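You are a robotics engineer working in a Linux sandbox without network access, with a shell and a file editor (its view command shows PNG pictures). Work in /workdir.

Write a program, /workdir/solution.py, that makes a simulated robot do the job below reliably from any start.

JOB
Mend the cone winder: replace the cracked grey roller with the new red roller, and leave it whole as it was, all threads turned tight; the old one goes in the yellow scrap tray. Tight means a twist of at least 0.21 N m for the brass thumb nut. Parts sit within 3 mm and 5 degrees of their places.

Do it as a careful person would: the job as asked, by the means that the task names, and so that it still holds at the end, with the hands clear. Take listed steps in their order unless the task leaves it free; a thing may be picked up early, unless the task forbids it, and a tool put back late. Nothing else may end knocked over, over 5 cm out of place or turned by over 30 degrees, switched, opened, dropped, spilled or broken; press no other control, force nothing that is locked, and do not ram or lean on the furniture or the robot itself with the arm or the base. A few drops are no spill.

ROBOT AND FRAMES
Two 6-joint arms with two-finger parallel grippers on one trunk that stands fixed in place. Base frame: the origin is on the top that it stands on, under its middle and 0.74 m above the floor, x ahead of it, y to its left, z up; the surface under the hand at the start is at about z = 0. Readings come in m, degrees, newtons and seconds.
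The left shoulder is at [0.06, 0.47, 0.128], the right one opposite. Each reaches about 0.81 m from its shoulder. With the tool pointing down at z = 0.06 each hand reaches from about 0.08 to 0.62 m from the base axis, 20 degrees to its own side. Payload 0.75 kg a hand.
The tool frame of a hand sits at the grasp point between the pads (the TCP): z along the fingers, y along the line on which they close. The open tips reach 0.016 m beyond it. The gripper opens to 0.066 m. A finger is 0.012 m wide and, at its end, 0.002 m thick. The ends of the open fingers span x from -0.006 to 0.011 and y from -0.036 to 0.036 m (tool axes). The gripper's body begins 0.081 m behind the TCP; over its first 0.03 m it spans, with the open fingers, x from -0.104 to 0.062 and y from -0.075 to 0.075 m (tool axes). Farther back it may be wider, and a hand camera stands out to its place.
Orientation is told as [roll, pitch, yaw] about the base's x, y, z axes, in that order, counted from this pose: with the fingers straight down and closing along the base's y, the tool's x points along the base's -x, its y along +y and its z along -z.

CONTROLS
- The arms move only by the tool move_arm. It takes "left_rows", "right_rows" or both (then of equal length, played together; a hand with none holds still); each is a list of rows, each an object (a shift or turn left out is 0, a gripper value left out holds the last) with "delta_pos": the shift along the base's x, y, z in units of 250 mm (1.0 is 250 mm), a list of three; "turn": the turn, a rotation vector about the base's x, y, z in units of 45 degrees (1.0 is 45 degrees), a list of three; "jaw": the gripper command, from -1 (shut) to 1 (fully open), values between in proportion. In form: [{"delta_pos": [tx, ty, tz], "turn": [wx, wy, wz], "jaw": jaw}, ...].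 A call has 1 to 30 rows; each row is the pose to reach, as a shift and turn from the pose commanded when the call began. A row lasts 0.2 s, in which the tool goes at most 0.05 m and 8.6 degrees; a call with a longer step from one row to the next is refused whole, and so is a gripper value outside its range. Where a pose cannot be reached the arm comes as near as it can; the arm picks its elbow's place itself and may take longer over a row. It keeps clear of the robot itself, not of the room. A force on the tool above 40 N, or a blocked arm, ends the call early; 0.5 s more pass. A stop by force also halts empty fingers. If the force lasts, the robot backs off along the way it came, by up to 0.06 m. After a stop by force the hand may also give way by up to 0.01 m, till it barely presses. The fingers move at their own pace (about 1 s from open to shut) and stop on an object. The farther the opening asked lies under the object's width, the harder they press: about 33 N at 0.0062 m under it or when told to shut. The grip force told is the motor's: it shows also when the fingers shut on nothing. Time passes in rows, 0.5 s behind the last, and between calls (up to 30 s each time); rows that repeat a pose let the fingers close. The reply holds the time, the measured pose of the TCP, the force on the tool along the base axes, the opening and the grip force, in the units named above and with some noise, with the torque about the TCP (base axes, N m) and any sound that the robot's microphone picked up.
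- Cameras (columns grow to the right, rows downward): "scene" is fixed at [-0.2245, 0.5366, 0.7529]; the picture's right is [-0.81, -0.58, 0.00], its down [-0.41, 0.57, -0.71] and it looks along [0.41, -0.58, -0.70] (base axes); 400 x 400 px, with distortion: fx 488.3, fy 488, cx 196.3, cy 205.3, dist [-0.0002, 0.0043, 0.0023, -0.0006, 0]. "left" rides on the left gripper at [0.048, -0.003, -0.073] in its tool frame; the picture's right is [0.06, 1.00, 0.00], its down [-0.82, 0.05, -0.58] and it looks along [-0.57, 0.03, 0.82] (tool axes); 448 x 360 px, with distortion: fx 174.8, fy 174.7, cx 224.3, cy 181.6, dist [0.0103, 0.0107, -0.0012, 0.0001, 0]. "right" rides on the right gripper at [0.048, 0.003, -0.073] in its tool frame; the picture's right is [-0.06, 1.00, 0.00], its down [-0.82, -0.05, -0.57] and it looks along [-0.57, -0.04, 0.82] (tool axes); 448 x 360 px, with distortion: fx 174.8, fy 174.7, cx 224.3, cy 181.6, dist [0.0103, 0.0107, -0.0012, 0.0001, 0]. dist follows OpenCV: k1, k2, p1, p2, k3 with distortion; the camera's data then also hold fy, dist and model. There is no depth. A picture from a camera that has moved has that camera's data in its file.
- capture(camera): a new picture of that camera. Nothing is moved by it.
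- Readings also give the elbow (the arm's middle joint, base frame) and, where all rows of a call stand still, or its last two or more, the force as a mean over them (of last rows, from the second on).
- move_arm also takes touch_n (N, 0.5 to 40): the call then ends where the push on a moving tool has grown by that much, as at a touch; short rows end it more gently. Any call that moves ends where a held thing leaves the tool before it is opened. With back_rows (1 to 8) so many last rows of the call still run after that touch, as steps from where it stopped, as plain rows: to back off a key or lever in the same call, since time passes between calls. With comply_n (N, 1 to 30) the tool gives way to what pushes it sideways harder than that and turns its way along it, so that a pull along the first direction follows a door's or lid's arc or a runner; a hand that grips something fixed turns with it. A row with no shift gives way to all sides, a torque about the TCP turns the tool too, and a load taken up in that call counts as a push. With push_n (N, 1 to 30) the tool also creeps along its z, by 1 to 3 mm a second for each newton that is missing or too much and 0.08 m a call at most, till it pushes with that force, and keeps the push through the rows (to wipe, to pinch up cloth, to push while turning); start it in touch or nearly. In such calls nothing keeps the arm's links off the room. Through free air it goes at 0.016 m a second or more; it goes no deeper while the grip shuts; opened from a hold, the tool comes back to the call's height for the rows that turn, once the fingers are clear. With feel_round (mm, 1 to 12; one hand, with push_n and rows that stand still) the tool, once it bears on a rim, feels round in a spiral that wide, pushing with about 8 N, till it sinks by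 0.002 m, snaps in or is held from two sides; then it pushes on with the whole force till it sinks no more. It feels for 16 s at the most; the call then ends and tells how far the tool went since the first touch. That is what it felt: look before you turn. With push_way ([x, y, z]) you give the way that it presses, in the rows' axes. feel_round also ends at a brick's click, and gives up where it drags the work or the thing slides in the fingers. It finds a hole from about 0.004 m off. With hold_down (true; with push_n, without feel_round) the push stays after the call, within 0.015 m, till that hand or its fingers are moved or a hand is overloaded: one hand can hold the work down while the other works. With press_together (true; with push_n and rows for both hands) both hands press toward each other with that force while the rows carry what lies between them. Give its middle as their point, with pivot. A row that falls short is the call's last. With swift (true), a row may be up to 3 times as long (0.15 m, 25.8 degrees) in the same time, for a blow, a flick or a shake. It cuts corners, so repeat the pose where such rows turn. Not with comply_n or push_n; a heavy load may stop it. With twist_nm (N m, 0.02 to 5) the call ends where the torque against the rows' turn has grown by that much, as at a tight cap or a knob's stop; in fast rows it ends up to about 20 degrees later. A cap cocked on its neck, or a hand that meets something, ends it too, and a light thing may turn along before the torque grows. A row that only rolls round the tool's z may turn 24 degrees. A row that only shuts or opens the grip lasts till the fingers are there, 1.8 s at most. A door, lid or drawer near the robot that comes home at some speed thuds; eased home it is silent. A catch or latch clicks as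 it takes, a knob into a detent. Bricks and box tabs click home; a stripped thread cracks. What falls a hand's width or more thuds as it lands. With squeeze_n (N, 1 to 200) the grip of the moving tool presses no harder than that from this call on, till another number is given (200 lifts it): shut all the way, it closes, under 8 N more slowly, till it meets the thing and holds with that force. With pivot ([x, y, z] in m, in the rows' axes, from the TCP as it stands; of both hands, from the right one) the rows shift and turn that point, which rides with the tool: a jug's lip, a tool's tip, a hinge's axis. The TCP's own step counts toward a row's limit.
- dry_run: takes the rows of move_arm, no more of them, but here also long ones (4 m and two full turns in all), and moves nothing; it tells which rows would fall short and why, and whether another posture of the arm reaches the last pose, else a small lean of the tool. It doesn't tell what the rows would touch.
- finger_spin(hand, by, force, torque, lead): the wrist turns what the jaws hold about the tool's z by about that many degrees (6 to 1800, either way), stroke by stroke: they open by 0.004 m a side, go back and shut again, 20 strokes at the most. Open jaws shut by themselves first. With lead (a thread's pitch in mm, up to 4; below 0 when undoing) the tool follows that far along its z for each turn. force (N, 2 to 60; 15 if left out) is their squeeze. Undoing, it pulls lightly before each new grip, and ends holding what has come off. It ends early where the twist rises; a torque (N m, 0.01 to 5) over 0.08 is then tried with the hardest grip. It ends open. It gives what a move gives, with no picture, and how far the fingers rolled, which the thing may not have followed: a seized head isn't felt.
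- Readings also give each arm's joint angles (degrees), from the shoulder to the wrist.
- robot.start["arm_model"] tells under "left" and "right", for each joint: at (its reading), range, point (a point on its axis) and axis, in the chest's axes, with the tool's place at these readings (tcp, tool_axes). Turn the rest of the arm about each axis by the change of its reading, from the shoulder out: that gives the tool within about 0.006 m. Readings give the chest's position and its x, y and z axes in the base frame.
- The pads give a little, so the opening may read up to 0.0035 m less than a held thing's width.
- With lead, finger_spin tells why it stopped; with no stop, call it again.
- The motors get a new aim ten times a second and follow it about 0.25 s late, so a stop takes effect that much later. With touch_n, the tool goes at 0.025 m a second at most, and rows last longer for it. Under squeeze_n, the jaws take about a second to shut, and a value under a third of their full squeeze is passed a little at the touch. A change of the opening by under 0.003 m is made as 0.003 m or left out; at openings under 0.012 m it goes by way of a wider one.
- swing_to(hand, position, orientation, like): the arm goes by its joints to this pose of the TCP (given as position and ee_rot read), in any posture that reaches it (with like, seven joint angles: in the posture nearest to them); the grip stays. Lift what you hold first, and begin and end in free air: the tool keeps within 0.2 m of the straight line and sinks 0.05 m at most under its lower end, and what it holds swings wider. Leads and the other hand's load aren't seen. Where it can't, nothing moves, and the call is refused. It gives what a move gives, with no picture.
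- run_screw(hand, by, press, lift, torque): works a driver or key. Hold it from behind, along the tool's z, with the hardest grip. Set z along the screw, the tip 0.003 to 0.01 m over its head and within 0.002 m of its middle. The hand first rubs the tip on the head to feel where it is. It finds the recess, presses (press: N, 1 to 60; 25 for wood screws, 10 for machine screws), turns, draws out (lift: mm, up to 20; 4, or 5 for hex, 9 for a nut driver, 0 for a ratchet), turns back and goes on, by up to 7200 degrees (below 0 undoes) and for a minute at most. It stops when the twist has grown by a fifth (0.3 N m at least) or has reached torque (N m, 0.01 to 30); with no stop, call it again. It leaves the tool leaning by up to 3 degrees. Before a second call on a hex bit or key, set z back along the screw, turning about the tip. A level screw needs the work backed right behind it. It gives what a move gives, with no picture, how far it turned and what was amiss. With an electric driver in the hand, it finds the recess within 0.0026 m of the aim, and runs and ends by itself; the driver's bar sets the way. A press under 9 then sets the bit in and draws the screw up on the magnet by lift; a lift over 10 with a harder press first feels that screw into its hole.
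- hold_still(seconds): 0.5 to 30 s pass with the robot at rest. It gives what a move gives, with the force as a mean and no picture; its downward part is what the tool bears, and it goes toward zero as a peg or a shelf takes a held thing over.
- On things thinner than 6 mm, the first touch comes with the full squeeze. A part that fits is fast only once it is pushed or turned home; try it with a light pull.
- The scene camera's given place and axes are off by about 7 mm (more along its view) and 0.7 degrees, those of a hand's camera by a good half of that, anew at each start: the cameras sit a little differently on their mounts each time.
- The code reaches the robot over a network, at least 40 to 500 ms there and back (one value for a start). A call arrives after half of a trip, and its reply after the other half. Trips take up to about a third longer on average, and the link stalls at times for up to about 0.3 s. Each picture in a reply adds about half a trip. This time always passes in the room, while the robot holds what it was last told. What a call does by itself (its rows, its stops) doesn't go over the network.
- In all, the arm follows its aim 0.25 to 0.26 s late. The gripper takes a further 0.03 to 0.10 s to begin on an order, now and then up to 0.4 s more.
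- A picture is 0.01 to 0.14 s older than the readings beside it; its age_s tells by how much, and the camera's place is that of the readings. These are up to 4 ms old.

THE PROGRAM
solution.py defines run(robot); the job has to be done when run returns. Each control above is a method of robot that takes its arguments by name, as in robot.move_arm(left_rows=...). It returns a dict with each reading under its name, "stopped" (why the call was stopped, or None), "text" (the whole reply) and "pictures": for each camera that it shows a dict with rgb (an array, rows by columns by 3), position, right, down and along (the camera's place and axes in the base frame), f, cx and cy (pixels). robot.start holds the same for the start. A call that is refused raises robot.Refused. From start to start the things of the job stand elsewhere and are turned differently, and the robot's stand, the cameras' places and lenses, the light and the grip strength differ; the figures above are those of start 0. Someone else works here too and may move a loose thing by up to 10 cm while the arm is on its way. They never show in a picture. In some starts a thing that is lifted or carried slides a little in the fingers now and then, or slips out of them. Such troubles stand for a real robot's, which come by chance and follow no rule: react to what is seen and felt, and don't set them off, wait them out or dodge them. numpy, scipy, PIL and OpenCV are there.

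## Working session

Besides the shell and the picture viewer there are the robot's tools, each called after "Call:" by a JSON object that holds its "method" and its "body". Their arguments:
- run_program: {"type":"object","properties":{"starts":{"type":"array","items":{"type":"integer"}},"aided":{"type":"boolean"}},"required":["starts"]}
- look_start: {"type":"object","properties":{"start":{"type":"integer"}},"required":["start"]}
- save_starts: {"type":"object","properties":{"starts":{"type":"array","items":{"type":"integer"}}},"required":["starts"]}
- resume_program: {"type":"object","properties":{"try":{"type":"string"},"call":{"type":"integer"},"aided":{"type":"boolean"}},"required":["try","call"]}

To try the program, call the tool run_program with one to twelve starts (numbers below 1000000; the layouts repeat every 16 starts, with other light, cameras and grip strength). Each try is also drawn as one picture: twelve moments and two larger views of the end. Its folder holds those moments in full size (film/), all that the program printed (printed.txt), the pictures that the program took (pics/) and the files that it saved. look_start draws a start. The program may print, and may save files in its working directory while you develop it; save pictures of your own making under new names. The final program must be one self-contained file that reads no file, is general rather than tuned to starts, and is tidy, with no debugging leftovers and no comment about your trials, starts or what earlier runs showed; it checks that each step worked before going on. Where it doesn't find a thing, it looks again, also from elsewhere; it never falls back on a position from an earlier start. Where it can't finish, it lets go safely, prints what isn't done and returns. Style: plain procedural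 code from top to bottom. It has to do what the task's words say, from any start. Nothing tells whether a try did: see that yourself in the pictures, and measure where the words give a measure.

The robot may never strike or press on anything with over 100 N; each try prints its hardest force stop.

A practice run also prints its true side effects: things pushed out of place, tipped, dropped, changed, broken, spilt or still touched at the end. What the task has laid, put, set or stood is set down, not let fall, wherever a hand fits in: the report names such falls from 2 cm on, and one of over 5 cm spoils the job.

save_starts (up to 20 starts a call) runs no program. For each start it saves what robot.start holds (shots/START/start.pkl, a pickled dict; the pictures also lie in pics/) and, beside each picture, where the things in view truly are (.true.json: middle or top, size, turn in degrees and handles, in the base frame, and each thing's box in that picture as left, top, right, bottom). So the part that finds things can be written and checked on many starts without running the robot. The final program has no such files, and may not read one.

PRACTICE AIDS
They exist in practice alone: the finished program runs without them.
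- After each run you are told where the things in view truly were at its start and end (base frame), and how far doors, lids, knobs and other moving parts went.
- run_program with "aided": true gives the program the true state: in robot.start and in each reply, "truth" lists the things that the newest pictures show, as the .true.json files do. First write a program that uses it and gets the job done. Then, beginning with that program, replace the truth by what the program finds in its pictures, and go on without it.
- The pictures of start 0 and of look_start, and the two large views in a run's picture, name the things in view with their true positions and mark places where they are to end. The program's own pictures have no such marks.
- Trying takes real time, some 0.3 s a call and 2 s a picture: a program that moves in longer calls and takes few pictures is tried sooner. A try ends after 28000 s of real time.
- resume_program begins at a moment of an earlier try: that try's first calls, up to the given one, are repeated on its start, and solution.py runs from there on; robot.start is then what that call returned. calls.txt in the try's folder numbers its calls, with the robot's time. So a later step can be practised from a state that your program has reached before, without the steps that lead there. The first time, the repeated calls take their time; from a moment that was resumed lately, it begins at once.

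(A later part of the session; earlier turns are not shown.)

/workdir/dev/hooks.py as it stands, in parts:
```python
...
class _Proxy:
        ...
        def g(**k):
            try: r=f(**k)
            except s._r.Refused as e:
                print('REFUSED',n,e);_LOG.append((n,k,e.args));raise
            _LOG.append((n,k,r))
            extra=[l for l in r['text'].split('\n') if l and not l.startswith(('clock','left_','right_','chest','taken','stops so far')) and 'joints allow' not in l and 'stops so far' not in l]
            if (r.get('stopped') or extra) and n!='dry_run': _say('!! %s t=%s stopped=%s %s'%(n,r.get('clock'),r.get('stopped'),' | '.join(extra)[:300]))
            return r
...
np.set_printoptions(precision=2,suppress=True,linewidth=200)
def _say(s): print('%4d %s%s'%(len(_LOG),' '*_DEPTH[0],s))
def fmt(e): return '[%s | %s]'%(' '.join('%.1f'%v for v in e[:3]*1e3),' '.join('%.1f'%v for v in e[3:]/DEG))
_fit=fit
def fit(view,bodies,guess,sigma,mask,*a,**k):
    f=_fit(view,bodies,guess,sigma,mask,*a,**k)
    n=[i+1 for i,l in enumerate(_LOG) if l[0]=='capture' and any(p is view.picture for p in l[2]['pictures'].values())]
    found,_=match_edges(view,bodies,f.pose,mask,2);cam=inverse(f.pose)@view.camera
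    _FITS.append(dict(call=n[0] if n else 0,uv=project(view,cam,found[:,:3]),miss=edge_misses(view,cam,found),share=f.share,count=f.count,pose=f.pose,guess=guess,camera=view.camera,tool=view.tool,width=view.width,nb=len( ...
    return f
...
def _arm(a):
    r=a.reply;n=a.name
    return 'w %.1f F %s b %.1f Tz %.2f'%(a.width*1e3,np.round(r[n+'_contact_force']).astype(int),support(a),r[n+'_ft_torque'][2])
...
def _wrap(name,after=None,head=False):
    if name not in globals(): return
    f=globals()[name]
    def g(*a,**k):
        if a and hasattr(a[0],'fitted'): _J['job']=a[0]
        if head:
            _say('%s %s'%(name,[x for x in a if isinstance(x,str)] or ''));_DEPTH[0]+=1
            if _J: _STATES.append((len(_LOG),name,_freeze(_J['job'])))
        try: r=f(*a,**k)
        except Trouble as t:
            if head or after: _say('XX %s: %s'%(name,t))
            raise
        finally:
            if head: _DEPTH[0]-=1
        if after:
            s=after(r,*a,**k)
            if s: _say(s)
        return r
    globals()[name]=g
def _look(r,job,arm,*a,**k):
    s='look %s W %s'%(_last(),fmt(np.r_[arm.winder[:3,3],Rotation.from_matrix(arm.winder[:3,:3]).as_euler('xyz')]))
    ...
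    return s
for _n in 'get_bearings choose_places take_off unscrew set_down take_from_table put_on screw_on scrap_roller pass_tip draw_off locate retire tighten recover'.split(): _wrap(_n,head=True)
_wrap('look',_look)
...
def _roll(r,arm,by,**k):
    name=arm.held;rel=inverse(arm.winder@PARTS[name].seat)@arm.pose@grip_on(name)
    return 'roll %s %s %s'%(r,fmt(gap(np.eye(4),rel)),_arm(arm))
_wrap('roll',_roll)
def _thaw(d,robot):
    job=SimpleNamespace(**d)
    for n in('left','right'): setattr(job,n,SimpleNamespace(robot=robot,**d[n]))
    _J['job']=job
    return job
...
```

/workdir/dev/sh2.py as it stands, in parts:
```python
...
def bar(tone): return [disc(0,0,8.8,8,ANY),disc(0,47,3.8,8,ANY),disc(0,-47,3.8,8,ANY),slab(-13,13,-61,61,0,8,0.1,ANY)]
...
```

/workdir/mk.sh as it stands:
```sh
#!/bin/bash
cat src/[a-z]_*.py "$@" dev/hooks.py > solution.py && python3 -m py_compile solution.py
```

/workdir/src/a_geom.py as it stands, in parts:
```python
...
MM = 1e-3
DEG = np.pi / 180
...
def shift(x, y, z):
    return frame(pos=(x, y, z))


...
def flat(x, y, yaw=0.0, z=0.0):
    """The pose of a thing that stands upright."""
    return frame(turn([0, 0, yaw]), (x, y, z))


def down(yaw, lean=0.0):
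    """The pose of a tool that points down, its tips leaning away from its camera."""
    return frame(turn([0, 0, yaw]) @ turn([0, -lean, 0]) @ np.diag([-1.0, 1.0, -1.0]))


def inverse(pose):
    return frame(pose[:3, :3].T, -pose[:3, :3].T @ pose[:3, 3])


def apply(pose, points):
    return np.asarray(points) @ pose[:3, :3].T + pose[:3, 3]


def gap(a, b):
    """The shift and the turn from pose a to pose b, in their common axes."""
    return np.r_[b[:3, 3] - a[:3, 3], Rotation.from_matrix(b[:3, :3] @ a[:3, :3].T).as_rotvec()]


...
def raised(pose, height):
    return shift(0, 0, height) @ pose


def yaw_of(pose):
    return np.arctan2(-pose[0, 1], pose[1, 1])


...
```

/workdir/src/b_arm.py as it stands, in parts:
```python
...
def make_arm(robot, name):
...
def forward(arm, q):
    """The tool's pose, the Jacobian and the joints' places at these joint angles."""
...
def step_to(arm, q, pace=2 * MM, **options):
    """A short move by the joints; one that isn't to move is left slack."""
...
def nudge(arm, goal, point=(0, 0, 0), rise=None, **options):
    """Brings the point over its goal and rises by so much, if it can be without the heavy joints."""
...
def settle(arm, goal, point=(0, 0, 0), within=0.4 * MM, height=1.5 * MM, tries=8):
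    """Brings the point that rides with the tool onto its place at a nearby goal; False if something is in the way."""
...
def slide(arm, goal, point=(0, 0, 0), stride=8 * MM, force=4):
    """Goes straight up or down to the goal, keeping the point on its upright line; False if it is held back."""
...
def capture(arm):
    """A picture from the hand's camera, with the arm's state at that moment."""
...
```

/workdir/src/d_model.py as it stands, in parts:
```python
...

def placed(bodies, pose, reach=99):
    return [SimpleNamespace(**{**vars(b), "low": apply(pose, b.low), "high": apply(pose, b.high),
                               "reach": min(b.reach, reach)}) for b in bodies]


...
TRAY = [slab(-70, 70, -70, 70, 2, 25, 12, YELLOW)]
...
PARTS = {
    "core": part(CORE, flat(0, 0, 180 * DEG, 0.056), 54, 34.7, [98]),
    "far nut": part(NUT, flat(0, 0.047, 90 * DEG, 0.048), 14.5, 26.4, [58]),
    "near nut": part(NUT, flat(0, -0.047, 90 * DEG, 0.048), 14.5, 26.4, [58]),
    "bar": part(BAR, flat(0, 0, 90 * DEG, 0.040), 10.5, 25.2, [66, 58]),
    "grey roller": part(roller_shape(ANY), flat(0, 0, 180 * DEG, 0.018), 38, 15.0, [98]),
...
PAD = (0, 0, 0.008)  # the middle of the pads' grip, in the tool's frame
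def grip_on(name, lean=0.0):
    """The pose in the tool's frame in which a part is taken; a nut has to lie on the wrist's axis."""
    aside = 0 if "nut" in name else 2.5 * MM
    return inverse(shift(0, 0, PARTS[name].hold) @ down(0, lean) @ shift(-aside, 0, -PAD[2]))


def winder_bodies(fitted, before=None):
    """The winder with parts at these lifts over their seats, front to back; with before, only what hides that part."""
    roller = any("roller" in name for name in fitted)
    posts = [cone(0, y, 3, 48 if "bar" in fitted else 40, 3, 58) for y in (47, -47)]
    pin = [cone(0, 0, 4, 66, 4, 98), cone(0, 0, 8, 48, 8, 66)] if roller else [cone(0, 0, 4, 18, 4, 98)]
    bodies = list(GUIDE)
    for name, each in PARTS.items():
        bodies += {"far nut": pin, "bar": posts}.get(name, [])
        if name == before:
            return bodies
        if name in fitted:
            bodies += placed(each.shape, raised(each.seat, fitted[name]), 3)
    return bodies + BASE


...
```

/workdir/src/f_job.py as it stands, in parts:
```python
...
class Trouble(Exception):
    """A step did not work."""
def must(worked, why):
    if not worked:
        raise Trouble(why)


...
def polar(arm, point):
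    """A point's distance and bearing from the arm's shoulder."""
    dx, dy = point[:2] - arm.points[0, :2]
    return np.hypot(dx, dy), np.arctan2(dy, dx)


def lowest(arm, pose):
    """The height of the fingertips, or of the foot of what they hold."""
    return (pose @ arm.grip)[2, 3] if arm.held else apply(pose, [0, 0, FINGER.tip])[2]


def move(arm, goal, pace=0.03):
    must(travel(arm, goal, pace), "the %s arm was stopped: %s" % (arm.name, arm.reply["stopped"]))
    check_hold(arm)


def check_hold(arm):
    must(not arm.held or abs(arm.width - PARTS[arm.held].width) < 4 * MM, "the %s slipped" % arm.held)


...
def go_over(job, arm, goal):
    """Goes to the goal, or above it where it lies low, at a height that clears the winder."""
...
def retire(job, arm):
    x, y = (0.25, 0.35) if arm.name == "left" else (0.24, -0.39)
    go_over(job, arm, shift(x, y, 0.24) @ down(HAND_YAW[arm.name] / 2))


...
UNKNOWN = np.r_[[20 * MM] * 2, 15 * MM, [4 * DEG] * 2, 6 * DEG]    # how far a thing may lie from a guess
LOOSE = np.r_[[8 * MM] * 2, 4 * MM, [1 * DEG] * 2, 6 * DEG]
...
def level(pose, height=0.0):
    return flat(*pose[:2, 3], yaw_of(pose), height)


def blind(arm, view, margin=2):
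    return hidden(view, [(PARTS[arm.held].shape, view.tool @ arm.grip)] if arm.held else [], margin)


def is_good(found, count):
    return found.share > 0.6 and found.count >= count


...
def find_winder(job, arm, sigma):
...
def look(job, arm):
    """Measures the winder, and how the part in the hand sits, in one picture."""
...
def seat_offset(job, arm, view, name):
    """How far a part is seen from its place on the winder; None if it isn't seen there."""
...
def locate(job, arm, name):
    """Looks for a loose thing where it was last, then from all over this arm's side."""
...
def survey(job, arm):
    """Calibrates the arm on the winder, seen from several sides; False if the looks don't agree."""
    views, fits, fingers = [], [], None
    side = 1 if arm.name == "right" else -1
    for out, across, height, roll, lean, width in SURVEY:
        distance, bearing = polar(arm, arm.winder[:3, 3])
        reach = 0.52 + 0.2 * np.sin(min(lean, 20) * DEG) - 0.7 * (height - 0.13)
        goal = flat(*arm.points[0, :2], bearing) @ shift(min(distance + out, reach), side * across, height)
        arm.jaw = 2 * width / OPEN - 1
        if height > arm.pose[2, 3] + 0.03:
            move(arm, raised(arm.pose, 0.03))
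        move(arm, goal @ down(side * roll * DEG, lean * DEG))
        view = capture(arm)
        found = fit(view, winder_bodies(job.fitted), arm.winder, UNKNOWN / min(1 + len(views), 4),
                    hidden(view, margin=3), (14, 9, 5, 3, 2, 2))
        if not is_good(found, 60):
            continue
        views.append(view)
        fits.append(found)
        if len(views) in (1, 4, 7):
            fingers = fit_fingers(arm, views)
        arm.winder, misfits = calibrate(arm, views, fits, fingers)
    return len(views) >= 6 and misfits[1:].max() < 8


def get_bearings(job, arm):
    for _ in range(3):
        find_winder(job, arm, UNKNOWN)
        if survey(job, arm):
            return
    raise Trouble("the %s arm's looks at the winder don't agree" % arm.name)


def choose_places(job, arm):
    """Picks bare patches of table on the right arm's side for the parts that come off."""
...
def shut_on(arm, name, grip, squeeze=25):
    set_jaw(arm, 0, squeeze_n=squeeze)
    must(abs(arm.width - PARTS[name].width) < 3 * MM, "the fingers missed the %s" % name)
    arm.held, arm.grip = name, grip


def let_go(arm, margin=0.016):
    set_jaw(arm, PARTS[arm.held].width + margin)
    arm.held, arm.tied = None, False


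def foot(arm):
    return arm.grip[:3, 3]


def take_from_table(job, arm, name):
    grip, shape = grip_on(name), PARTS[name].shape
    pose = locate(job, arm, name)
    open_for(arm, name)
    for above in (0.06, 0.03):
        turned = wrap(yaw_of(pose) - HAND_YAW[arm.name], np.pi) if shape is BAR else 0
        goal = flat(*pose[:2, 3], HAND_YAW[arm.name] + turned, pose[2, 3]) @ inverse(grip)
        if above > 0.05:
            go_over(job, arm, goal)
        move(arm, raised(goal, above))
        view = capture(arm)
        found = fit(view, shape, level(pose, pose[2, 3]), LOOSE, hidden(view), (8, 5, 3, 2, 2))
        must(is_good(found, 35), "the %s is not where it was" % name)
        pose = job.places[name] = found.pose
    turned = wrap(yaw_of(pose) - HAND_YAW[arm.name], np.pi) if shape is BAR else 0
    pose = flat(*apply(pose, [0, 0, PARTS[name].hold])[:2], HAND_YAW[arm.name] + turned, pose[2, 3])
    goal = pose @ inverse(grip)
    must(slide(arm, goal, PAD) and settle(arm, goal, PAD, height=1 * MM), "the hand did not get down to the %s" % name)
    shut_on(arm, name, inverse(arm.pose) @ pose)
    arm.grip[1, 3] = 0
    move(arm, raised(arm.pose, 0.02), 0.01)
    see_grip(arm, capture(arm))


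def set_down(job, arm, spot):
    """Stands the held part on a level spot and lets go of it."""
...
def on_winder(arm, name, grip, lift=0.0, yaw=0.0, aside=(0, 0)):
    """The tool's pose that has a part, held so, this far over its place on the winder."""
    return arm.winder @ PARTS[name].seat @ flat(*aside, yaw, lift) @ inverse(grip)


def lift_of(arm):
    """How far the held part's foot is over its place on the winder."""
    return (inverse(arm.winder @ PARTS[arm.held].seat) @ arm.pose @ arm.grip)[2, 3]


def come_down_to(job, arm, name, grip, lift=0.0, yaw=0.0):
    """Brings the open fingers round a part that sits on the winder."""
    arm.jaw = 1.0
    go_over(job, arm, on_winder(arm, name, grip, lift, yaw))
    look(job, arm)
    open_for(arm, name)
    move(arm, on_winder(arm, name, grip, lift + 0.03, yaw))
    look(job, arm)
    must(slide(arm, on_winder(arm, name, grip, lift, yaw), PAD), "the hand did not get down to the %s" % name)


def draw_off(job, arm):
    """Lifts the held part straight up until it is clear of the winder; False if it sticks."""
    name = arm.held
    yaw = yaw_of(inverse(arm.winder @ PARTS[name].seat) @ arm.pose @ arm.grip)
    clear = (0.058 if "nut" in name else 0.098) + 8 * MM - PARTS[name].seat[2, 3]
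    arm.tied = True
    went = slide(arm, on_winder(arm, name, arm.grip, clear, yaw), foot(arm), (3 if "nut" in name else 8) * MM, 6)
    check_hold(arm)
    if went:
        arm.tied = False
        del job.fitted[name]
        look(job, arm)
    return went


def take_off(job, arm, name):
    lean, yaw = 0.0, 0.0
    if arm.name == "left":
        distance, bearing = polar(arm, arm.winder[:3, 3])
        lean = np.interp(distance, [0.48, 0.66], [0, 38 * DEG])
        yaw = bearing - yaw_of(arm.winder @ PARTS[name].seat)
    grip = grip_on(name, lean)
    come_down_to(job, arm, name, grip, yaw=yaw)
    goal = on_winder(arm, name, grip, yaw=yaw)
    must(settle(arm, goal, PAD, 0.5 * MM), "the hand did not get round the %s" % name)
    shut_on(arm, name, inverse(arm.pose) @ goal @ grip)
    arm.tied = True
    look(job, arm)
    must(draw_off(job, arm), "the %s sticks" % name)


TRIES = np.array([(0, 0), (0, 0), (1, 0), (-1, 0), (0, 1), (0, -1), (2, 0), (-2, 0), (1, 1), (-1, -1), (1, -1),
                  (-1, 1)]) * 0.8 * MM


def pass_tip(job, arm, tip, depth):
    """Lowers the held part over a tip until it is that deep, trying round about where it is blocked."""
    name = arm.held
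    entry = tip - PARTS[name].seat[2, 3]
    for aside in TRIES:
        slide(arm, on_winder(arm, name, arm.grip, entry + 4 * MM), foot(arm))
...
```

View /workdir/pics/m.png

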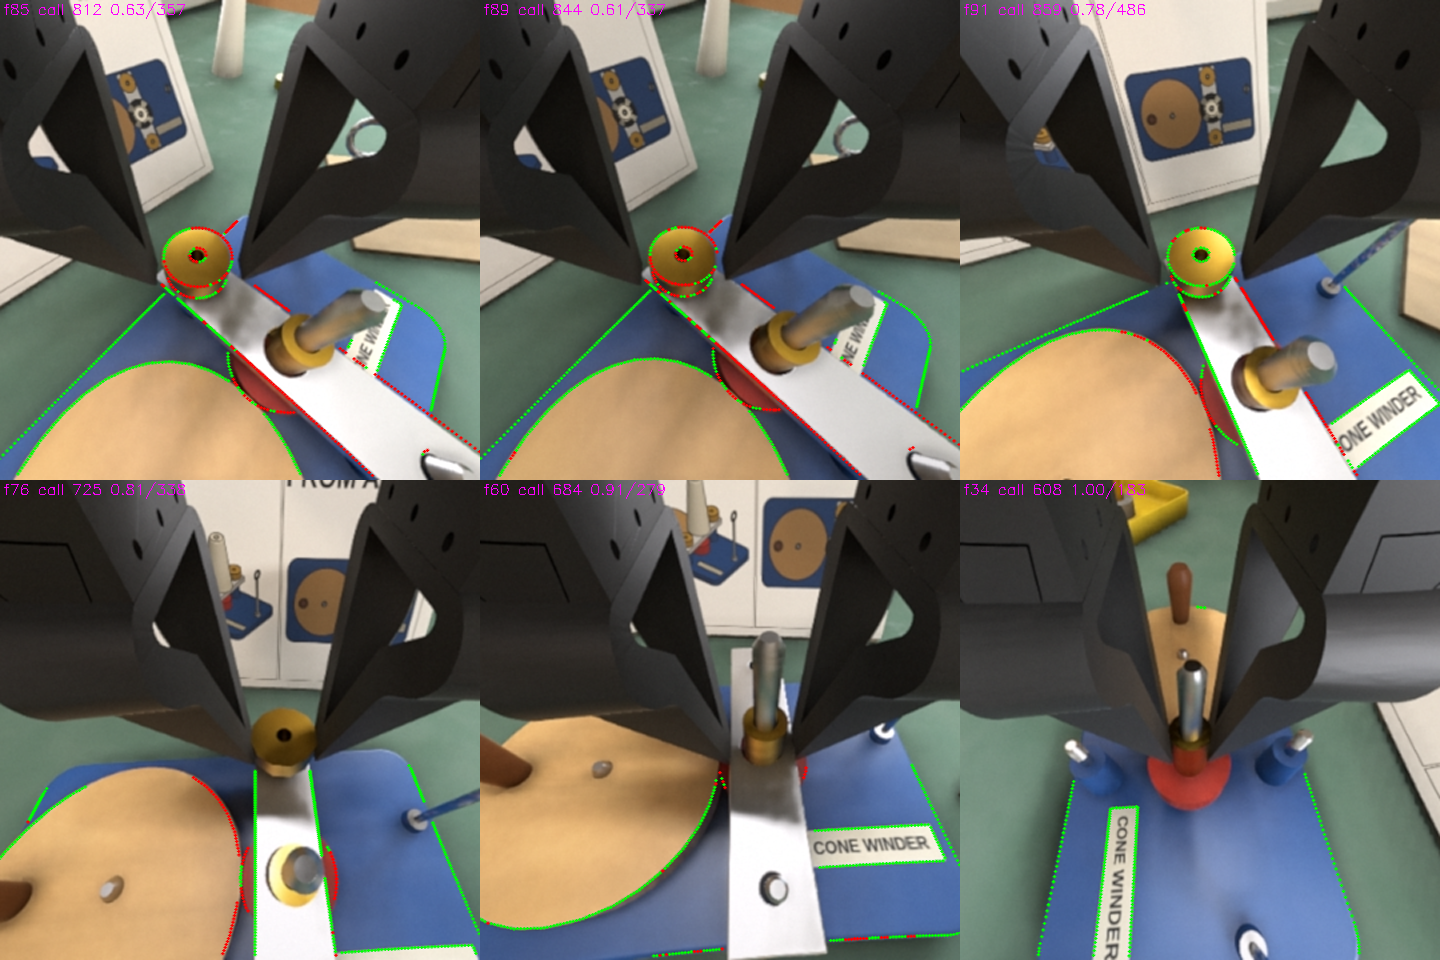

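```bash
cd /workdir && cp src/f_job.py /tmp/f_job_019.py && python3 - <<'E'
def sub(f,a,b):
    s=open(f).read();assert s.count(a)==1,(f,a,s.count(a));open(f,'w').write(s.replace(a,b))
f='src/d_model.py'
sub(f,'''def placed(bodies, pose, reach=99):
    return [SimpleNamespace(**{**vars(b), "low": apply(pose, b.low), "high": apply(pose, b.high),
                               "reach": min(b.reach, reach)}) for b in bodies]''','''def placed(bodies, pose, reach=99):
    """The bodies at this pose; their edges count only once a fit is within reach pixels."""
    return [SimpleNamespace(**{**vars(b), "low": apply(pose, b.low), "high": apply(pose, b.high),
                               "reach": min(b.reach, reach)}) for b in bodies]''')
sub(f,'def winder_bodies(fitted, before=None):','def winder_bodies(fitted, before=None, reach=0):')
sub(f,'raised(each.seat, fitted[name]), 3)','raised(each.seat, fitted[name]), reach)')
f='src/f_job.py'
sub(f,'found = fit(view, winder_bodies(job.fitted), arm.winder, UNKNOWN','found = fit(view, winder_bodies(job.fitted, reach=3), arm.winder, UNKNOWN')
s=open(f).read()
i=s.index('def draw_off(job, arm):')
s=s[:i]+'''def draw_off(job, arm):
    """Lifts the held part straight up until it is clear of the winder; False if it sticks."""
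    name = arm.held
    yaw = yaw_of(inverse(arm.winder @ PARTS[name].seat) @ arm.pose @ arm.grip)
    clear = (0.058 if "nut" in name else 0.098) + 8 * MM - PARTS[name].seat[2, 3]
    went = slide(arm, on_winder(arm, name, arm.grip, clear, yaw), foot(arm), (3 if "nut" in name else 8) * MM, 7)
    check_hold(arm)
    if went:
        arm.tied = False
        job.fitted.pop(name, None)
        look(job, arm)
    return went


def take_off(job, arm, name):
    lean, yaw = 0.0, 0.0
    if arm.name == "left":
        distance, bearing = polar(arm, arm.winder[:3, 3])
        lean = np.interp(distance, [0.48, 0.66], [0, 38 * DEG])
        yaw = bearing - yaw_of(arm.winder @ PARTS[name].seat)
    grip = grip_on(name, lean)
    come_down_to(job, arm, name, grip, yaw=yaw)
    goal = on_winder(arm, name, grip, yaw=yaw)
    must(settle(arm, goal, PAD, 0.5 * MM), "the hand did not get round the %s" % name)
    shut_on(arm, name, inverse(arm.pose) @ goal @ grip)
    arm.tied = True
    look(job, arm)
    must(draw_off(job, arm), "the %s sticks" % name)


TRIES = np.array([(0, 0), (0, 0), (1, 0), (-1, 0), (0, 1), (0, -1), (2, 0), (-2, 0), (1, 1), (-1, -1), (1, -1),
                  (-1, 1)]) * 0.8 * MM


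def pass_tip(job, arm, tip, depth):
    """Lowers the held part over a tip until it is that deep, trying round about where it is blocked."""
    name = arm.held
    entry = tip - PARTS[name].seat[2, 3]
    for aside in TRIES:
        slide(arm, on_winder(arm, name, arm.grip, entry + 4 * MM), foot(arm))
        look(job, arm)
        settle(arm, on_winder(arm, name, arm.grip, entry + 3 * MM, 0, aside), foot(arm), 0.3 * MM)
        arm.tied = True
        slide(arm, on_winder(arm, name, arm.grip, entry - depth - 2 * MM, 0, aside), foot(arm), 3 * MM)
        look(job, arm)
        if lift_of(arm) < entry - depth / 2:
            return
    raise Trouble("the %s does not go on" % name)


def put_on(job, arm):
    """Lowers the held part onto its place, a nut onto the start of its thread, and lets go."""
    name = arm.held
    rest = FREE if "nut" in name else 0.0
    go_over(job, arm, on_winder(arm, name, arm.grip))
    look(job, arm)
    if "nut" in name:
        move(arm, on_winder(arm, name, arm.grip, 0.022), 0.02)
    for tip in PARTS[name].tips:
        pass_tip(job, arm, tip, 5 * MM)
    if lift_of(arm) > rest:
        slide(arm, on_winder(arm, name, arm.grip, rest - 4 * MM), foot(arm), (3 if rest else 6) * MM, 6)
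        look(job, arm)
    must(lift_of(arm) < rest + 2 * MM, "the %s does not go down" % name)
    let_go(arm, 0.009 if rest else 0.016)
    job.fitted[name] = rest


def check_seat(job, arm, name):
    if lowest(arm, arm.pose) < PARTS[name].seat[2, 3] + PARTS[name].hold:
        slide(arm, raised(arm.pose, 0.02), PAD, 0.01)
    offset = seat_offset(job, arm, look(job, arm), name)
    must(offset is not None and np.linalg.norm(offset[:3]) < 3 * MM, "the %s does not sit in its place" % name)


# ---------------------------------------------------------------- the thumb nuts

SWING = 45 * DEG     # the open fingers clear the roller's pin within this roll to either side
STEP = 0.23 * MM     # what a stroke from side to side lifts a nut
FREE = 5.5 * MM      # the length of the thread
TIGHT = 0.38         # the wrist's torque, its own friction included, at a nut that is well over 0.21 N m


def grip_nut(job, arm, name, yaw):
    grip = grip_on(name)
    goal = on_winder(arm, name, grip, job.fitted[name], yaw)
    must(settle(arm, goal, PAD, 0.8 * MM, 2.5 * MM, 6), "the hand is held up at the %s" % name)
    shut_on(arm, name, inverse(arm.pose) @ goal @ grip, 200)
    arm.tied = True


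def roll(arm, by, **options):
    """Turns the hand about its own axis, counter-clockwise from above, the other joints slack."""
    q = arm.q.copy()
    q[5] += by * np.sign(forward(arm, q)[1][5, 5])
    return step_to(arm, q, **options)


def unscrew(job, arm, name):
    come_down_to(job, arm, name, grip_on(name), job.fitted[name])
    for stroke in range(int(job.fitted[name] / STEP) + 1, 45):
        grip_nut(job, arm, name, -SWING)
        must(roll(arm, 2 * SWING), "the %s does not turn" % name)
        job.fitted[name] = min(stroke * STEP, FREE)
        let_go(arm, 0.009)
        if stroke % 5 == 1:
            seat_offset(job, arm, look(job, arm), name)
        if stroke > 24 and stroke % 3 == 0:
            grip_nut(job, arm, name, 0.0)
            look(job, arm)
            if draw_off(job, arm):
                return
            let_go(arm, 0.009)
    raise Trouble("the %s does not come off" % name)


def run_down(job, arm, name):
    """Turns a nut clockwise, stroke by stroke, until it meets the bar."""
    for stroke in range(1, 40):
        grip_nut(job, arm, name, SWING)
        free = roll(arm, -2 * SWING, twist_nm=0.25)
        let_go(arm, 0.009)
        job.fitted[name] = max(job.fitted[name] - STEP, 0)
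        if stroke % 4 == 0 or not free:
            offset = seat_offset(job, arm, look(job, arm), name)
            must(offset is not None, "the %s is not on its stud" % name)
            job.fitted[name] = np.clip(offset[2], 0, FREE)
            if not free and offset[2] < 1.2 * MM:
                return
    raise Trouble("the %s does not run down" % name)


def tighten(job, arm, name):
    """Turns a nut on in small steps until two readings in a row show it tight; gives their torque."""
    for yaw in (SWING, SWING - 10 * DEG, SWING - 20 * DEG):
        grip_nut(job, arm, name, yaw)
        torques = [0.0]
        while len(torques) < 26 and min(torques[-2:]) < TIGHT:
            must(roll(arm, -2.5 * DEG), "the hand is held up at the %s" % name)
            torques.append(arm.reply[arm.name + "_ft_torque"][2])
        let_go(arm, 0.009)
        if min(torques[-2:]) >= TIGHT:
            job.fitted[name] = 0.0
            return np.mean(torques[-2:])
    raise Trouble("the %s does not get tight" % name)


# ---------------------------------------------------------------- the job

def prepare(job, arm, name):
    if name == "core":
        retire(job, job.left)
        move(arm, shift(0.2, -0.2, 0.26) @ down(0))
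    else:
        retire(job, job.right)
    get_bearings(job, arm)
    arm.jaw = 1.0
    if name == "core":
        choose_places(job, arm)


def fetch(job, arm, name):
    """Gets the part into the hand, from wherever it is."""
    if not arm.held:
        (take_from_table if name not in job.fitted else unscrew if "nut" in name else take_off)(job, arm, name)


def park(job, arm, name):
    fetch(job, arm, name)
    set_down(job, arm, job.spots[name])


def in_tray(arm, tray):
    return flat(*tray[:2, 3], polar(arm, tray[:3, 3])[1] + 90 * DEG, tray[2, 3] + 4 * MM)


def scrap(job, arm, name):
    tray = locate(job, arm, "tray")
    fetch(job, arm, name)
    go_over(job, arm, in_tray(arm, tray) @ inverse(arm.grip))
    view = capture(arm)
    found = fit(view, TRAY, level(tray, tray[2, 3]), UNKNOWN / 2, blind(arm, view), (12, 8, 5, 3, 2, 2))
    must(is_good(found, 50), "the tray is not where it was")
    set_down(job, arm, in_tray(arm, found.pose))
    retire(job, arm)


def refit(job, arm, name):
    if name not in job.fitted:
        fetch(job, arm, name)
        put_on(job, arm)
    elif "nut" in name:
        come_down_to(job, arm, name, grip_on(name), job.fitted[name])
    if "nut" in name:
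        run_down(job, arm, name)
        print("The %s is tight at %.2f N m." % (name, tighten(job, arm, name)))
        nudge(arm, on_winder(arm, name, grip_on(name)), PAD, 0)
    check_seat(job, arm, name)


def recover(job, arm, name):
    """Frees the hand from the winder, and looks where the winder and the part are now."""
    lost = arm.held and not holds(arm)
    if lost or arm.held in job.fitted and "nut" in name:
        let_go(arm)
    if arm.held and arm.tied:
        must(draw_off(job, arm), "the %s sticks" % name)
    if arm.winder is not None:
        find_winder(job, arm, LOOSE)
    if lost:
        go_over(job, arm, on_winder(arm, name, grip_on(name)))
        offset = seat_offset(job, arm, look(job, arm), name)
        job.fitted.pop(name, None)
        if offset is not None:
            job.fitted[name] = np.clip(offset[2], 0, FREE) if "nut" in name else 0.0


STEPS = [(prepare, "right", "core"), (park, "right", "core"), (park, "right", "far nut"), (park, "right", "near nut"),
         (park, "right", "bar"), (prepare, "left", "grey roller"), (scrap, "left", "grey roller"),
         (refit, "right", "red roller"), (refit, "right", "bar"), (refit, "right", "far nut"),
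         (refit, "right", "near nut"), (refit, "right", "core")]


def run(robot):
    job = SimpleNamespace(left=make_arm(robot, "left"), right=make_arm(robot, "right"), places={}, spots={},
                          fitted={name: 0.0 for name in PARTS if name != "red roller"})
    do_steps(job, STEPS)


def do_steps(job, steps):
    for step, side, name in steps:
        arm = getattr(job, side)
        for attempt in range(4):
            try:
                if attempt:
                    recover(job, arm, name)
                step(job, arm, name)
                break
            except (Trouble, arm.robot.Refused) as trouble:
                print("Trouble: %s." % trouble)
        else:
            print("Not done: %s %s" % (step.__name__, name))
            return
    retire(job, job.right)
    print("The winder is mended.")
'''
s=s.replace('''def check_hold(arm):
    must(not arm.held or abs(arm.width - PARTS[arm.held].width) < 4 * MM, "the %s slipped" % arm.held)''','''def holds(arm):
    return abs(arm.width - PARTS[arm.held].width) < 4 * MM


def check_hold(arm):
    must(not arm.held or holds(arm), "the %s slipped" % arm.held)''')
s=s.replace('''    pose = locate(job, arm, name)
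    open_for''','''    arm.jaw = 1.0
    pose = locate(job, arm, name)
    open_for''')
open(f,'w').write(s)
h='dev/hooks.py'
sub(h,"'get_bearings choose_places take_off unscrew set_down take_from_table put_on screw_on scrap_roller pass_tip draw_off locate retire tighten recover'","'get_bearings choose_places take_off unscrew set_down take_from_table put_on run_down pass_tip draw_off locate retire tighten recover park scrap refit prepare'")
sub(h,"def _thaw(d,robot):","STEPS=[(globals()[s.__name__],a,b) for s,a,b in STEPS]\ndef _thaw(d,robot):")
sub(h,"    globals()[name]=g\n","    g.__name__=name;globals()[name]=g\n")
sub(h,"""    return 'roll %s %s %s'%(r,fmt(gap(np.eye(4),rel)),_arm(arm))""","""    if abs(by)<10*DEG: return 'step Tz %.2f w %.1f'%(arm.reply[arm.name+'_ft_torque'][2],arm.width*1e3)
    return 'roll %s %s %s'%(r,fmt(gap(np.eye(4),rel)),_arm(arm))""")
sub(h,"""def _say(s): print('%4d %s%s'%(len(_LOG),' '*_DEPTH[0],s))""","""_OUT=[]
def _say(s):
    line='%4d %s%s'%(len(_LOG),' '*_DEPTH[0],s);_OUT.append(line)
    if s.startswith(('XX','!!')) and 'torque grew' not in s: print(line[:200])""")
sub(h,"""    finally:
        _pickle.dump(""","""    finally:
        open('trace.txt','w').write('\\n'.join(_OUT)+'\\n')
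        _pickle.dump(""")
sub(h,"            if head or after: _say('XX %s: %s'%(name,t))","            if not hasattr(t,'told'): t.told=1;_say('XX %s: %s'%(name,t))")
E
./mk.sh
```

```text
(no output)
```

Call:
{"method": "run_program", "body": {"starts": [0,1,2,3,4,5]}}

```text
start 0: the program ran to its end; ended at 1417 s after 704 calls; force stops 0; side effects: cw bridge is still touched; picture: runs/021_start0/film.png
truly, at the start (base frame, m): blue winder base middle [0.163, 0.037, 0.052], turned -79.0 degrees; crank wheel middle [0.155, 0.082, 0.043], turned -79.0 degrees; new red roller middle [0.213, -0.262, 0.03], turned -116.0 degrees; bridge bar middle [0.169, 0.01, 0.044], turned -79.0 degrees; cream winding core middle [0.169, 0.01, 0.099], turned -79.0 degrees; brass thumb nut middle [0.122, 0.002, 0.055], turned -79.0 degrees; brass thumb nut middle [0.215, 0.019, 0.055], turned -79.0 degrees; cracked grey roller middle [0.169, 0.01, 0.042], turned -79.0 degrees; scrap top [0.16, 0.291, 0.004], turned -92.0 degrees; cone winder leaflet middle [0.43, -0.08, 0.133], turned -85.0 degrees; spares board middle [0.213, -0.262, 0.003], turned -116.0 degrees; yellow scrap tray middle [0.16, 0.291, 0.013], turned -92.0 degrees
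truly, at the end (base frame, m): blue winder base middle [0.163, 0.037, 0.052], turned -79.0 degrees; crank wheel middle [0.155, 0.081, 0.043], turned -79.0 degrees; new red roller middle [0.169, 0.01, 0.042], turned -104.0 degrees; bridge bar middle [0.178, -0.024, 0.233], turned 0.0 degrees; cream winding core middle [0.388, -0.549, 0.043], turned -89.0 degrees; brass thumb nut middle [0.341, -0.463, 0.008], turned -112.0 degrees; brass thumb nut middle [0.272, -0.463, 0.008], turned -113.0 degrees; cracked grey roller middle [0.161, 0.291, 0.028], turned 36.0 degrees; scrap top [0.16, 0.29, 0.004], turned -92.0 degrees; yellow scrap tray middle [0.16, 0.29, 0.013], turned -92.0 degrees; cone winder leaflet middle [0.43, -0.08, 0.133], turned -85.0 degrees; blue towel middle [0.29, 0.566, 0.026], its own corners [[0.234, 0.48, 0.009], [0.267, 0.535, 0.001], [0.325, 0.65, 0.001], [0.23, 0.53, 0.014]], 16% lying open; spares board middle [0.213, -0.262, 0.003], turned -116.0 degrees
 670   XX put_on: the bar does not go down
Trouble: the bar does not go down.
 688  XX recover: the winder is not to be seen
Trouble: the winder is not to be seen.
 696  XX recover: the winder is not to be seen
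Trouble: the winder is not to be seen.
 704  XX recover: the winder is not to be seen
Trouble: the winder is not to be seen.
Not done: refit bar
cpu 21.0 calls 704 pics 98

start 1: the program ran to its end; ended at 2349 s after 1235 calls; force stops 0; side effects: none; picture: runs/021_start1/film.png
truly, at the start (base frame, m): blue winder base middle [0.139, -0.036, 0.052], turned -95.0 degrees; crank wheel middle [0.143, 0.009, 0.043], turned -95.0 degrees; new red roller middle [0.174, -0.286, 0.03], turned -99.0 degrees; bridge bar middle [0.136, -0.064, 0.044], turned -95.0 degrees; cream winding core middle [0.136, -0.064, 0.099], turned -95.0 degrees; brass thumb nut middle [0.089, -0.06, 0.055], turned -95.0 degrees; brass thumb nut middle [0.183, -0.068, 0.055], turned -95.0 degrees; cracked grey roller middle [0.136, -0.064, 0.042], turned -95.0 degrees; scrap top [0.175, 0.286, 0.004], turned -82.0 degrees; cone winder leaflet middle [0.43, -0.048, 0.133], turned -100.0 degrees; spares board middle [0.174, -0.286, 0.003], turned -99.0 degrees; yellow scrap tray middle [0.175, 0.286, 0.013], turned -82.0 degrees
truly, at the end (base frame, m): blue winder base middle [0.138, -0.041, 0.052], turned -96.0 degrees; crank wheel middle [0.143, 0.004, 0.043], turned -96.0 degrees; new red roller middle [0.135, -0.068, 0.042], turned -110.0 degrees; bridge bar middle [0.135, -0.068, 0.044], turned -96.0 degrees; cream winding core middle [0.136, -0.068, 0.099], turned -96.0 degrees; brass thumb nut middle [0.089, -0.063, 0.055], turned 121.0 degrees; brass thumb nut middle [0.182, -0.073, 0.055], turned 69.0 degrees; cracked grey roller middle [0.176, 0.286, 0.028], turned 17.0 degrees; scrap top [0.175, 0.286, 0.004], turned -82.0 degrees; yellow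 scrap tray middle [0.175, 0.286, 0.013], turned -82.0 degrees; spares board middle [0.175, -0.286, 0.003], turned -99.0 degrees; blue towel middle [0.29, 0.516, 0.026], its own corners [[0.234, 0.43, 0.009], [0.267, 0.485, 0.001], [0.325, 0.6, 0.001], [0.23, 0.48, 0.014]], 16% lying open; cone winder leaflet middle [0.43, -0.048, 0.133], turned -100.0 degrees
The far nut is tight at 0.51 N m.
The near nut is tight at 0.48 N m.
The winder is mended.
cpu 23.1 calls 1235 pics 135

start 2: the program ran to its end; ended at 2283 s after 1131 calls; force stops 0; side effects: none; picture: runs/021_start2/film.png
truly, at the start (base frame, m): blue winder base middle [0.175, -0.07, 0.052], turned -71.0 degrees; crank wheel middle [0.161, -0.028, 0.043], turned -71.0 degrees; new red roller middle [0.112, -0.291, 0.03], turned -78.0 degrees; bridge bar middle [0.184, -0.096, 0.044], turned -71.0 degrees; cream winding core middle [0.184, -0.096, 0.099], turned -71.0 degrees; brass thumb nut middle [0.139, -0.112, 0.055], turned -71.0 degrees; brass thumb nut middle [0.228, -0.081, 0.055], turned -71.0 degrees; cracked grey roller middle [0.184, -0.096, 0.042], turned -71.0 degrees; scrap top [0.104, 0.259, 0.004], turned -129.0 degrees; blue towel middle [0.29, 0.516, 0.026], its own corners [[0.234, 0.43, 0.009], [0.267, 0.485, 0.001], [0.325, 0.6, 0.001], [0.23, 0.48, 0.014]], 16% lying open; cone winder leaflet middle [0.434, -0.06, 0.133], turned -84.0 degrees; spares board middle [0.112, -0.291, 0.003], turned -78.0 degrees; yellow scrap tray middle [0.104, 0.259, 0.013], turned -129.0 degrees
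truly, at the end (base frame, m): blue winder base middle [0.172, -0.077, 0.052], turned -71.0 degrees; crank wheel middle [0.158, -0.034, 0.043], turned -71.0 degrees; new red roller middle [0.182, -0.103, 0.042], turned -57.0 degrees; bridge bar middle [0.182, -0.102, 0.044], turned -71.0 degrees; cream winding core middle [0.181, -0.103, 0.099], turned -71.0 degrees; brass thumb nut middle [0.137, -0.118, 0.055], turned 148.0 degrees; brass thumb nut middle [0.226, -0.087, 0.055], turned 94.0 degrees; cracked grey roller middle [0.105, 0.261, 0.028], turned 16.0 degrees; scrap top [0.104, 0.259, 0.004], turned -129.0 degrees; blue towel middle [0.29, 0.516, 0.026], its own corners [[0.234, 0.43, 0.009], [0.267, 0.485, 0.001], [0.325, 0.6, 0.001], [0.23, 0.48, 0.014]], 16% lying open; spares board middle [0.112, -0.291, 0.003], turned -78.0 degrees; yellow scrap tray middle [0.104, 0.259, 0.013], turned -129.0 degrees; cone winder leaflet middle [0.434, -0.06, 0.133], turned -84.0 degrees
The far nut is tight at 0.48 N m.
The near nut is tight at 0.38 N m.
1085   XX put_on: the core does not go down
Trouble: the core does not go down.
The winder is mended.
cpu 22.8 calls 1131 pics 139

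start 3: the program ran to its end; ended at 2131 s after 1126 calls; force stops 0; side effects: none; picture: runs/021_start3/film.png
truly, at the start (base frame, m): blue winder base middle [0.145, -0.065, 0.052], turned -83.0 degrees; crank wheel middle [0.139, -0.02, 0.043], turned -83.0 degrees; new red roller middle [0.142, -0.283, 0.03], turned -106.0 degrees; bridge bar middle [0.148, -0.092, 0.044], turned -83.0 degrees; cream winding core middle [0.148, -0.092, 0.099], turned -83.0 degrees; brass thumb nut middle [0.102, -0.098, 0.055], turned -83.0 degrees; brass thumb nut middle [0.195, -0.086, 0.055], turned -83.0 degrees; cracked grey roller middle [0.148, -0.092, 0.042], turned -83.0 degrees; scrap top [0.11, 0.284, 0.004], turned -77.0 degrees; blue towel middle [0.29, 0.516, 0.026], its own corners [[0.234, 0.43, 0.009], [0.267, 0.485, 0.001], [0.325, 0.6, 0.001], [0.23, 0.48, 0.014]], 16% lying open; spares board middle [0.142, -0.283, 0.003], turned -106.0 degrees; cone winder leaflet middle [0.427, 0.015, 0.133], turned -81.0 degrees; yellow scrap tray middle [0.11, 0.284, 0.013], turned -77.0 degrees
truly, at the end (base frame, m): blue winder base middle [0.145, -0.066, 0.052], turned -83.0 degrees; crank wheel middle [0.139, -0.021, 0.043], turned -83.0 degrees; new red roller middle [0.148, -0.093, 0.042], turned -99.0 degrees; bridge bar middle [0.148, -0.094, 0.044], turned -83.0 degrees; cream winding core middle [0.149, -0.093, 0.099], turned -83.0 degrees; brass thumb nut middle [0.102, -0.099, 0.055], turned 138.0 degrees; brass thumb nut middle [0.195, -0.087, 0.055], turned 138.0 degrees; cracked grey roller middle [0.111, 0.286, 0.028], turned 14.0 degrees; scrap top [0.11, 0.284, 0.004], turned -77.0 degrees; blue towel middle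 [0.29, 0.516, 0.026], its own corners [[0.234, 0.43, 0.009], [0.267, 0.485, 0.001], [0.325, 0.6, 0.001], [0.23, 0.48, 0.014]], 16% lying open; spares board middle [0.142, -0.283, 0.003], turned -106.0 degrees; yellow scrap tray middle [0.11, 0.284, 0.013], turned -77.0 degrees; cone winder leaflet middle [0.427, 0.015, 0.133], turned -81.0 degrees
 669   XX take_from_table: the far nut is not where it was
Trouble: the far nut is not where it was.
The far nut is tight at 0.44 N m.
The near nut is tight at 0.39 N m.
The winder is mended.
cpu 22.5 calls 1126 pics 135

start 4: the program ran to its end; ended at 2542 s after 1241 calls; force stops 0; side effects: none; picture: runs/021_start4/film.png
truly, at the start (base frame, m): blue winder base middle [0.18, 0.004, 0.052], turned -93.0 degrees; crank wheel middle [0.182, 0.049, 0.043], turned -93.0 degrees; new red roller middle [0.122, -0.272, 0.03], turned -127.0 degrees; bridge bar middle [0.178, -0.024, 0.044], turned -93.0 degrees; cream winding core middle [0.178, -0.024, 0.099], turned -93.0 degrees; brass thumb nut middle [0.131, -0.021, 0.055], turned -93.0 degrees; brass thumb nut middle [0.225, -0.026, 0.055], turned -93.0 degrees; cracked grey roller middle [0.178, -0.024, 0.042], turned -93.0 degrees; scrap top [0.156, 0.265, 0.004], turned -122.0 degrees; cone winder leaflet middle [0.438, -0.068, 0.133], turned -99.0 degrees; yellow scrap tray middle [0.156, 0.265, 0.013], turned -122.0 degrees; spares board middle [0.122, -0.272, 0.003], turned -127.0 degrees
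truly, at the end (base frame, m): blue winder base middle [0.179, -0.003, 0.052], turned -96.0 degrees; crank wheel middle [0.184, 0.042, 0.043], turned -98.0 degrees; new red roller middle [0.177, -0.03, 0.042], turned -118.0 degrees; bridge bar middle [0.177, -0.03, 0.044], turned 84.0 degrees; cream winding core middle [0.389, -0.546, 0.043], turned -89.0 degrees; brass thumb nut middle [0.095, 0.082, 0.008], turned -29.0 degrees; brass thumb nut middle [0.223, -0.035, 0.055], turned 122.0 degrees; cracked grey roller middle [0.156, 0.267, 0.028], turned 0.0 degrees; scrap top [0.156, 0.265, 0.004], turned -122.0 degrees; spares board middle [0.122, -0.272, 0.003], turned -127.0 degrees; yellow scrap tray middle [0.156, 0.265, 0.013], turned -122.0 degrees; cone winder leaflet middle [0.438, -0.068, 0.133], turned -99.0 degrees; blue towel middle [0.29, 0.566, 0.026], its own corners [[0.234, 0.48, 0.009], [0.267, 0.535, 0.001], [0.325, 0.65, 0.001], [0.23, 0.53, 0.014]], 16% lying open
 528    !! move_arm t=1128.5 stopped=stopped in row 6 (left hand): the held thing left the tool; the commanded pose is now the measured one stopped in row 6 (left hand): the held thing left the tool; 
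 528    XX draw_off: the grey roller slipped
Trouble: the grey roller slipped.
 636   XX put_on: the red roller does not go down
Trouble: the red roller does not go down.
 642  XX recover: the red roller sticks
Trouble: the red roller sticks.
 679   XX put_on: the red roller does not go down
Trouble: the red roller does not go down.
 780   XX put_on: the bar does not go down
Trouble: the bar does not go down.
 798  XX recover: the winder is not to be seen
Trouble: the winder is not to be seen.
 805  !! move_arm t=1663.0 stopped=stopped in row 8 (right hand): the held thing left the tool; the commanded pose is now the measured one stopped in row 8 (right hand): the held thing left the tool; 
 805  XX recover: the right arm was stopped: stopped in row 8 (right hand): the held thing left the tool; the commanded pose is now the measured one
Trouble: the right arm was stopped: stopped in row 8 (right hand): the held thing left the tool; the commanded pose is now the measured one.
 875   XX take_from_table: the far nut is not where it was
Trouble: the far nut is not where it was.
 902   !! move_arm t=1856.8 stopped=stopped in row 13 (right hand): the held thing left the tool; the commanded pose is now the measured one heard: thud | stopped in row 13 (right hand): the held thin
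 902   XX put_on: the right arm was stopped: stopped in row 13 (right hand): the held thing left the tool; the commanded pose is now the measured one
Trouble: the right arm was stopped: stopped in row 13 (right hand): the held thing left the tool; the commanded pose is now the measured one.
The far nut is tight at 0.41 N m.
1195   XX run_down: the fingers missed the near nut
Trouble: the fingers missed the near nut.
1201  !! move_arm t=2460.4 stopped=None heard: thud, thud
1211   XX run_down: the fingers missed the near nut
Trouble: the fingers missed the near nut.
1226   XX run_down: the fingers missed the near nut
Trouble: the fingers missed the near nut.
1241   XX run_down: the fingers missed the near nut
Trouble: the fingers missed the near nut.
Not done: refit near nut
cpu 31.4 calls 1241 pics 171

start 5: the program ran to its end; ended at 2111 s after 1116 calls; force stops 0; side effects: none; picture: runs/021_start5/film.png
truly, at the start (base frame, m): blue winder base middle [0.158, 0.001, 0.052], turned -75.0 degrees; crank wheel middle [0.146, 0.045, 0.043], turned -75.0 degrees; new red roller middle [0.165, -0.223, 0.03], turned -112.0 degrees; bridge bar middle [0.165, -0.025, 0.044], turned -75.0 degrees; cream winding core middle [0.165, -0.025, 0.099], turned -75.0 degrees; brass thumb nut middle [0.119, -0.037, 0.055], turned -75.0 degrees; brass thumb nut middle [0.21, -0.013, 0.055], turned -75.0 degrees; cracked grey roller middle [0.165, -0.025, 0.042], turned -75.0 degrees; scrap top [0.123, 0.271, 0.004], turned -84.0 degrees; cone winder leaflet middle [0.416, -0.078, 0.133], turned -78.0 degrees; spares board middle [0.165, -0.223, 0.003], turned -112.0 degrees; yellow scrap tray middle [0.123, 0.271, 0.013], turned -84.0 degrees
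truly, at the end (base frame, m): blue winder base middle [0.157, -0.001, 0.052], turned -76.0 degrees; crank wheel middle [0.147, 0.042, 0.043], turned -76.0 degrees; new red roller middle [0.164, -0.029, 0.042], turned -99.0 degrees; bridge bar middle [0.164, -0.028, 0.044], turned -76.0 degrees; cream winding core middle [0.164, -0.028, 0.099], turned -76.0 degrees; brass thumb nut middle [0.118, -0.039, 0.055], turned 104.0 degrees; brass thumb nut middle [0.209, -0.017, 0.055], turned 149.0 degrees; cracked grey roller middle [0.123, 0.271, 0.028], turned 22.0 degrees; scrap top [0.124, 0.27, 0.004], turned -84.0 degrees; yellow scrap tray middle [0.124, 0.27, 0.013], turned -84.0 degrees; spares board middle [0.165, -0.223, 0.003], turned -112.0 degrees; blue towel middle [0.29, 0.566, 0.026], its own corners [[0.234, 0.48, 0.009], [0.267, 0.535, 0.001], [0.325, 0.65, 0.001], [0.23, 0.53, 0.014]], 16% lying open; cone winder leaflet middle [0.416, -0.078, 0.133], turned -78.0 degrees
The far nut is tight at 0.41 N m.
The near nut is tight at 0.42 N m.
The winder is mended.
cpu 20.9 calls 1116 pics 123
```

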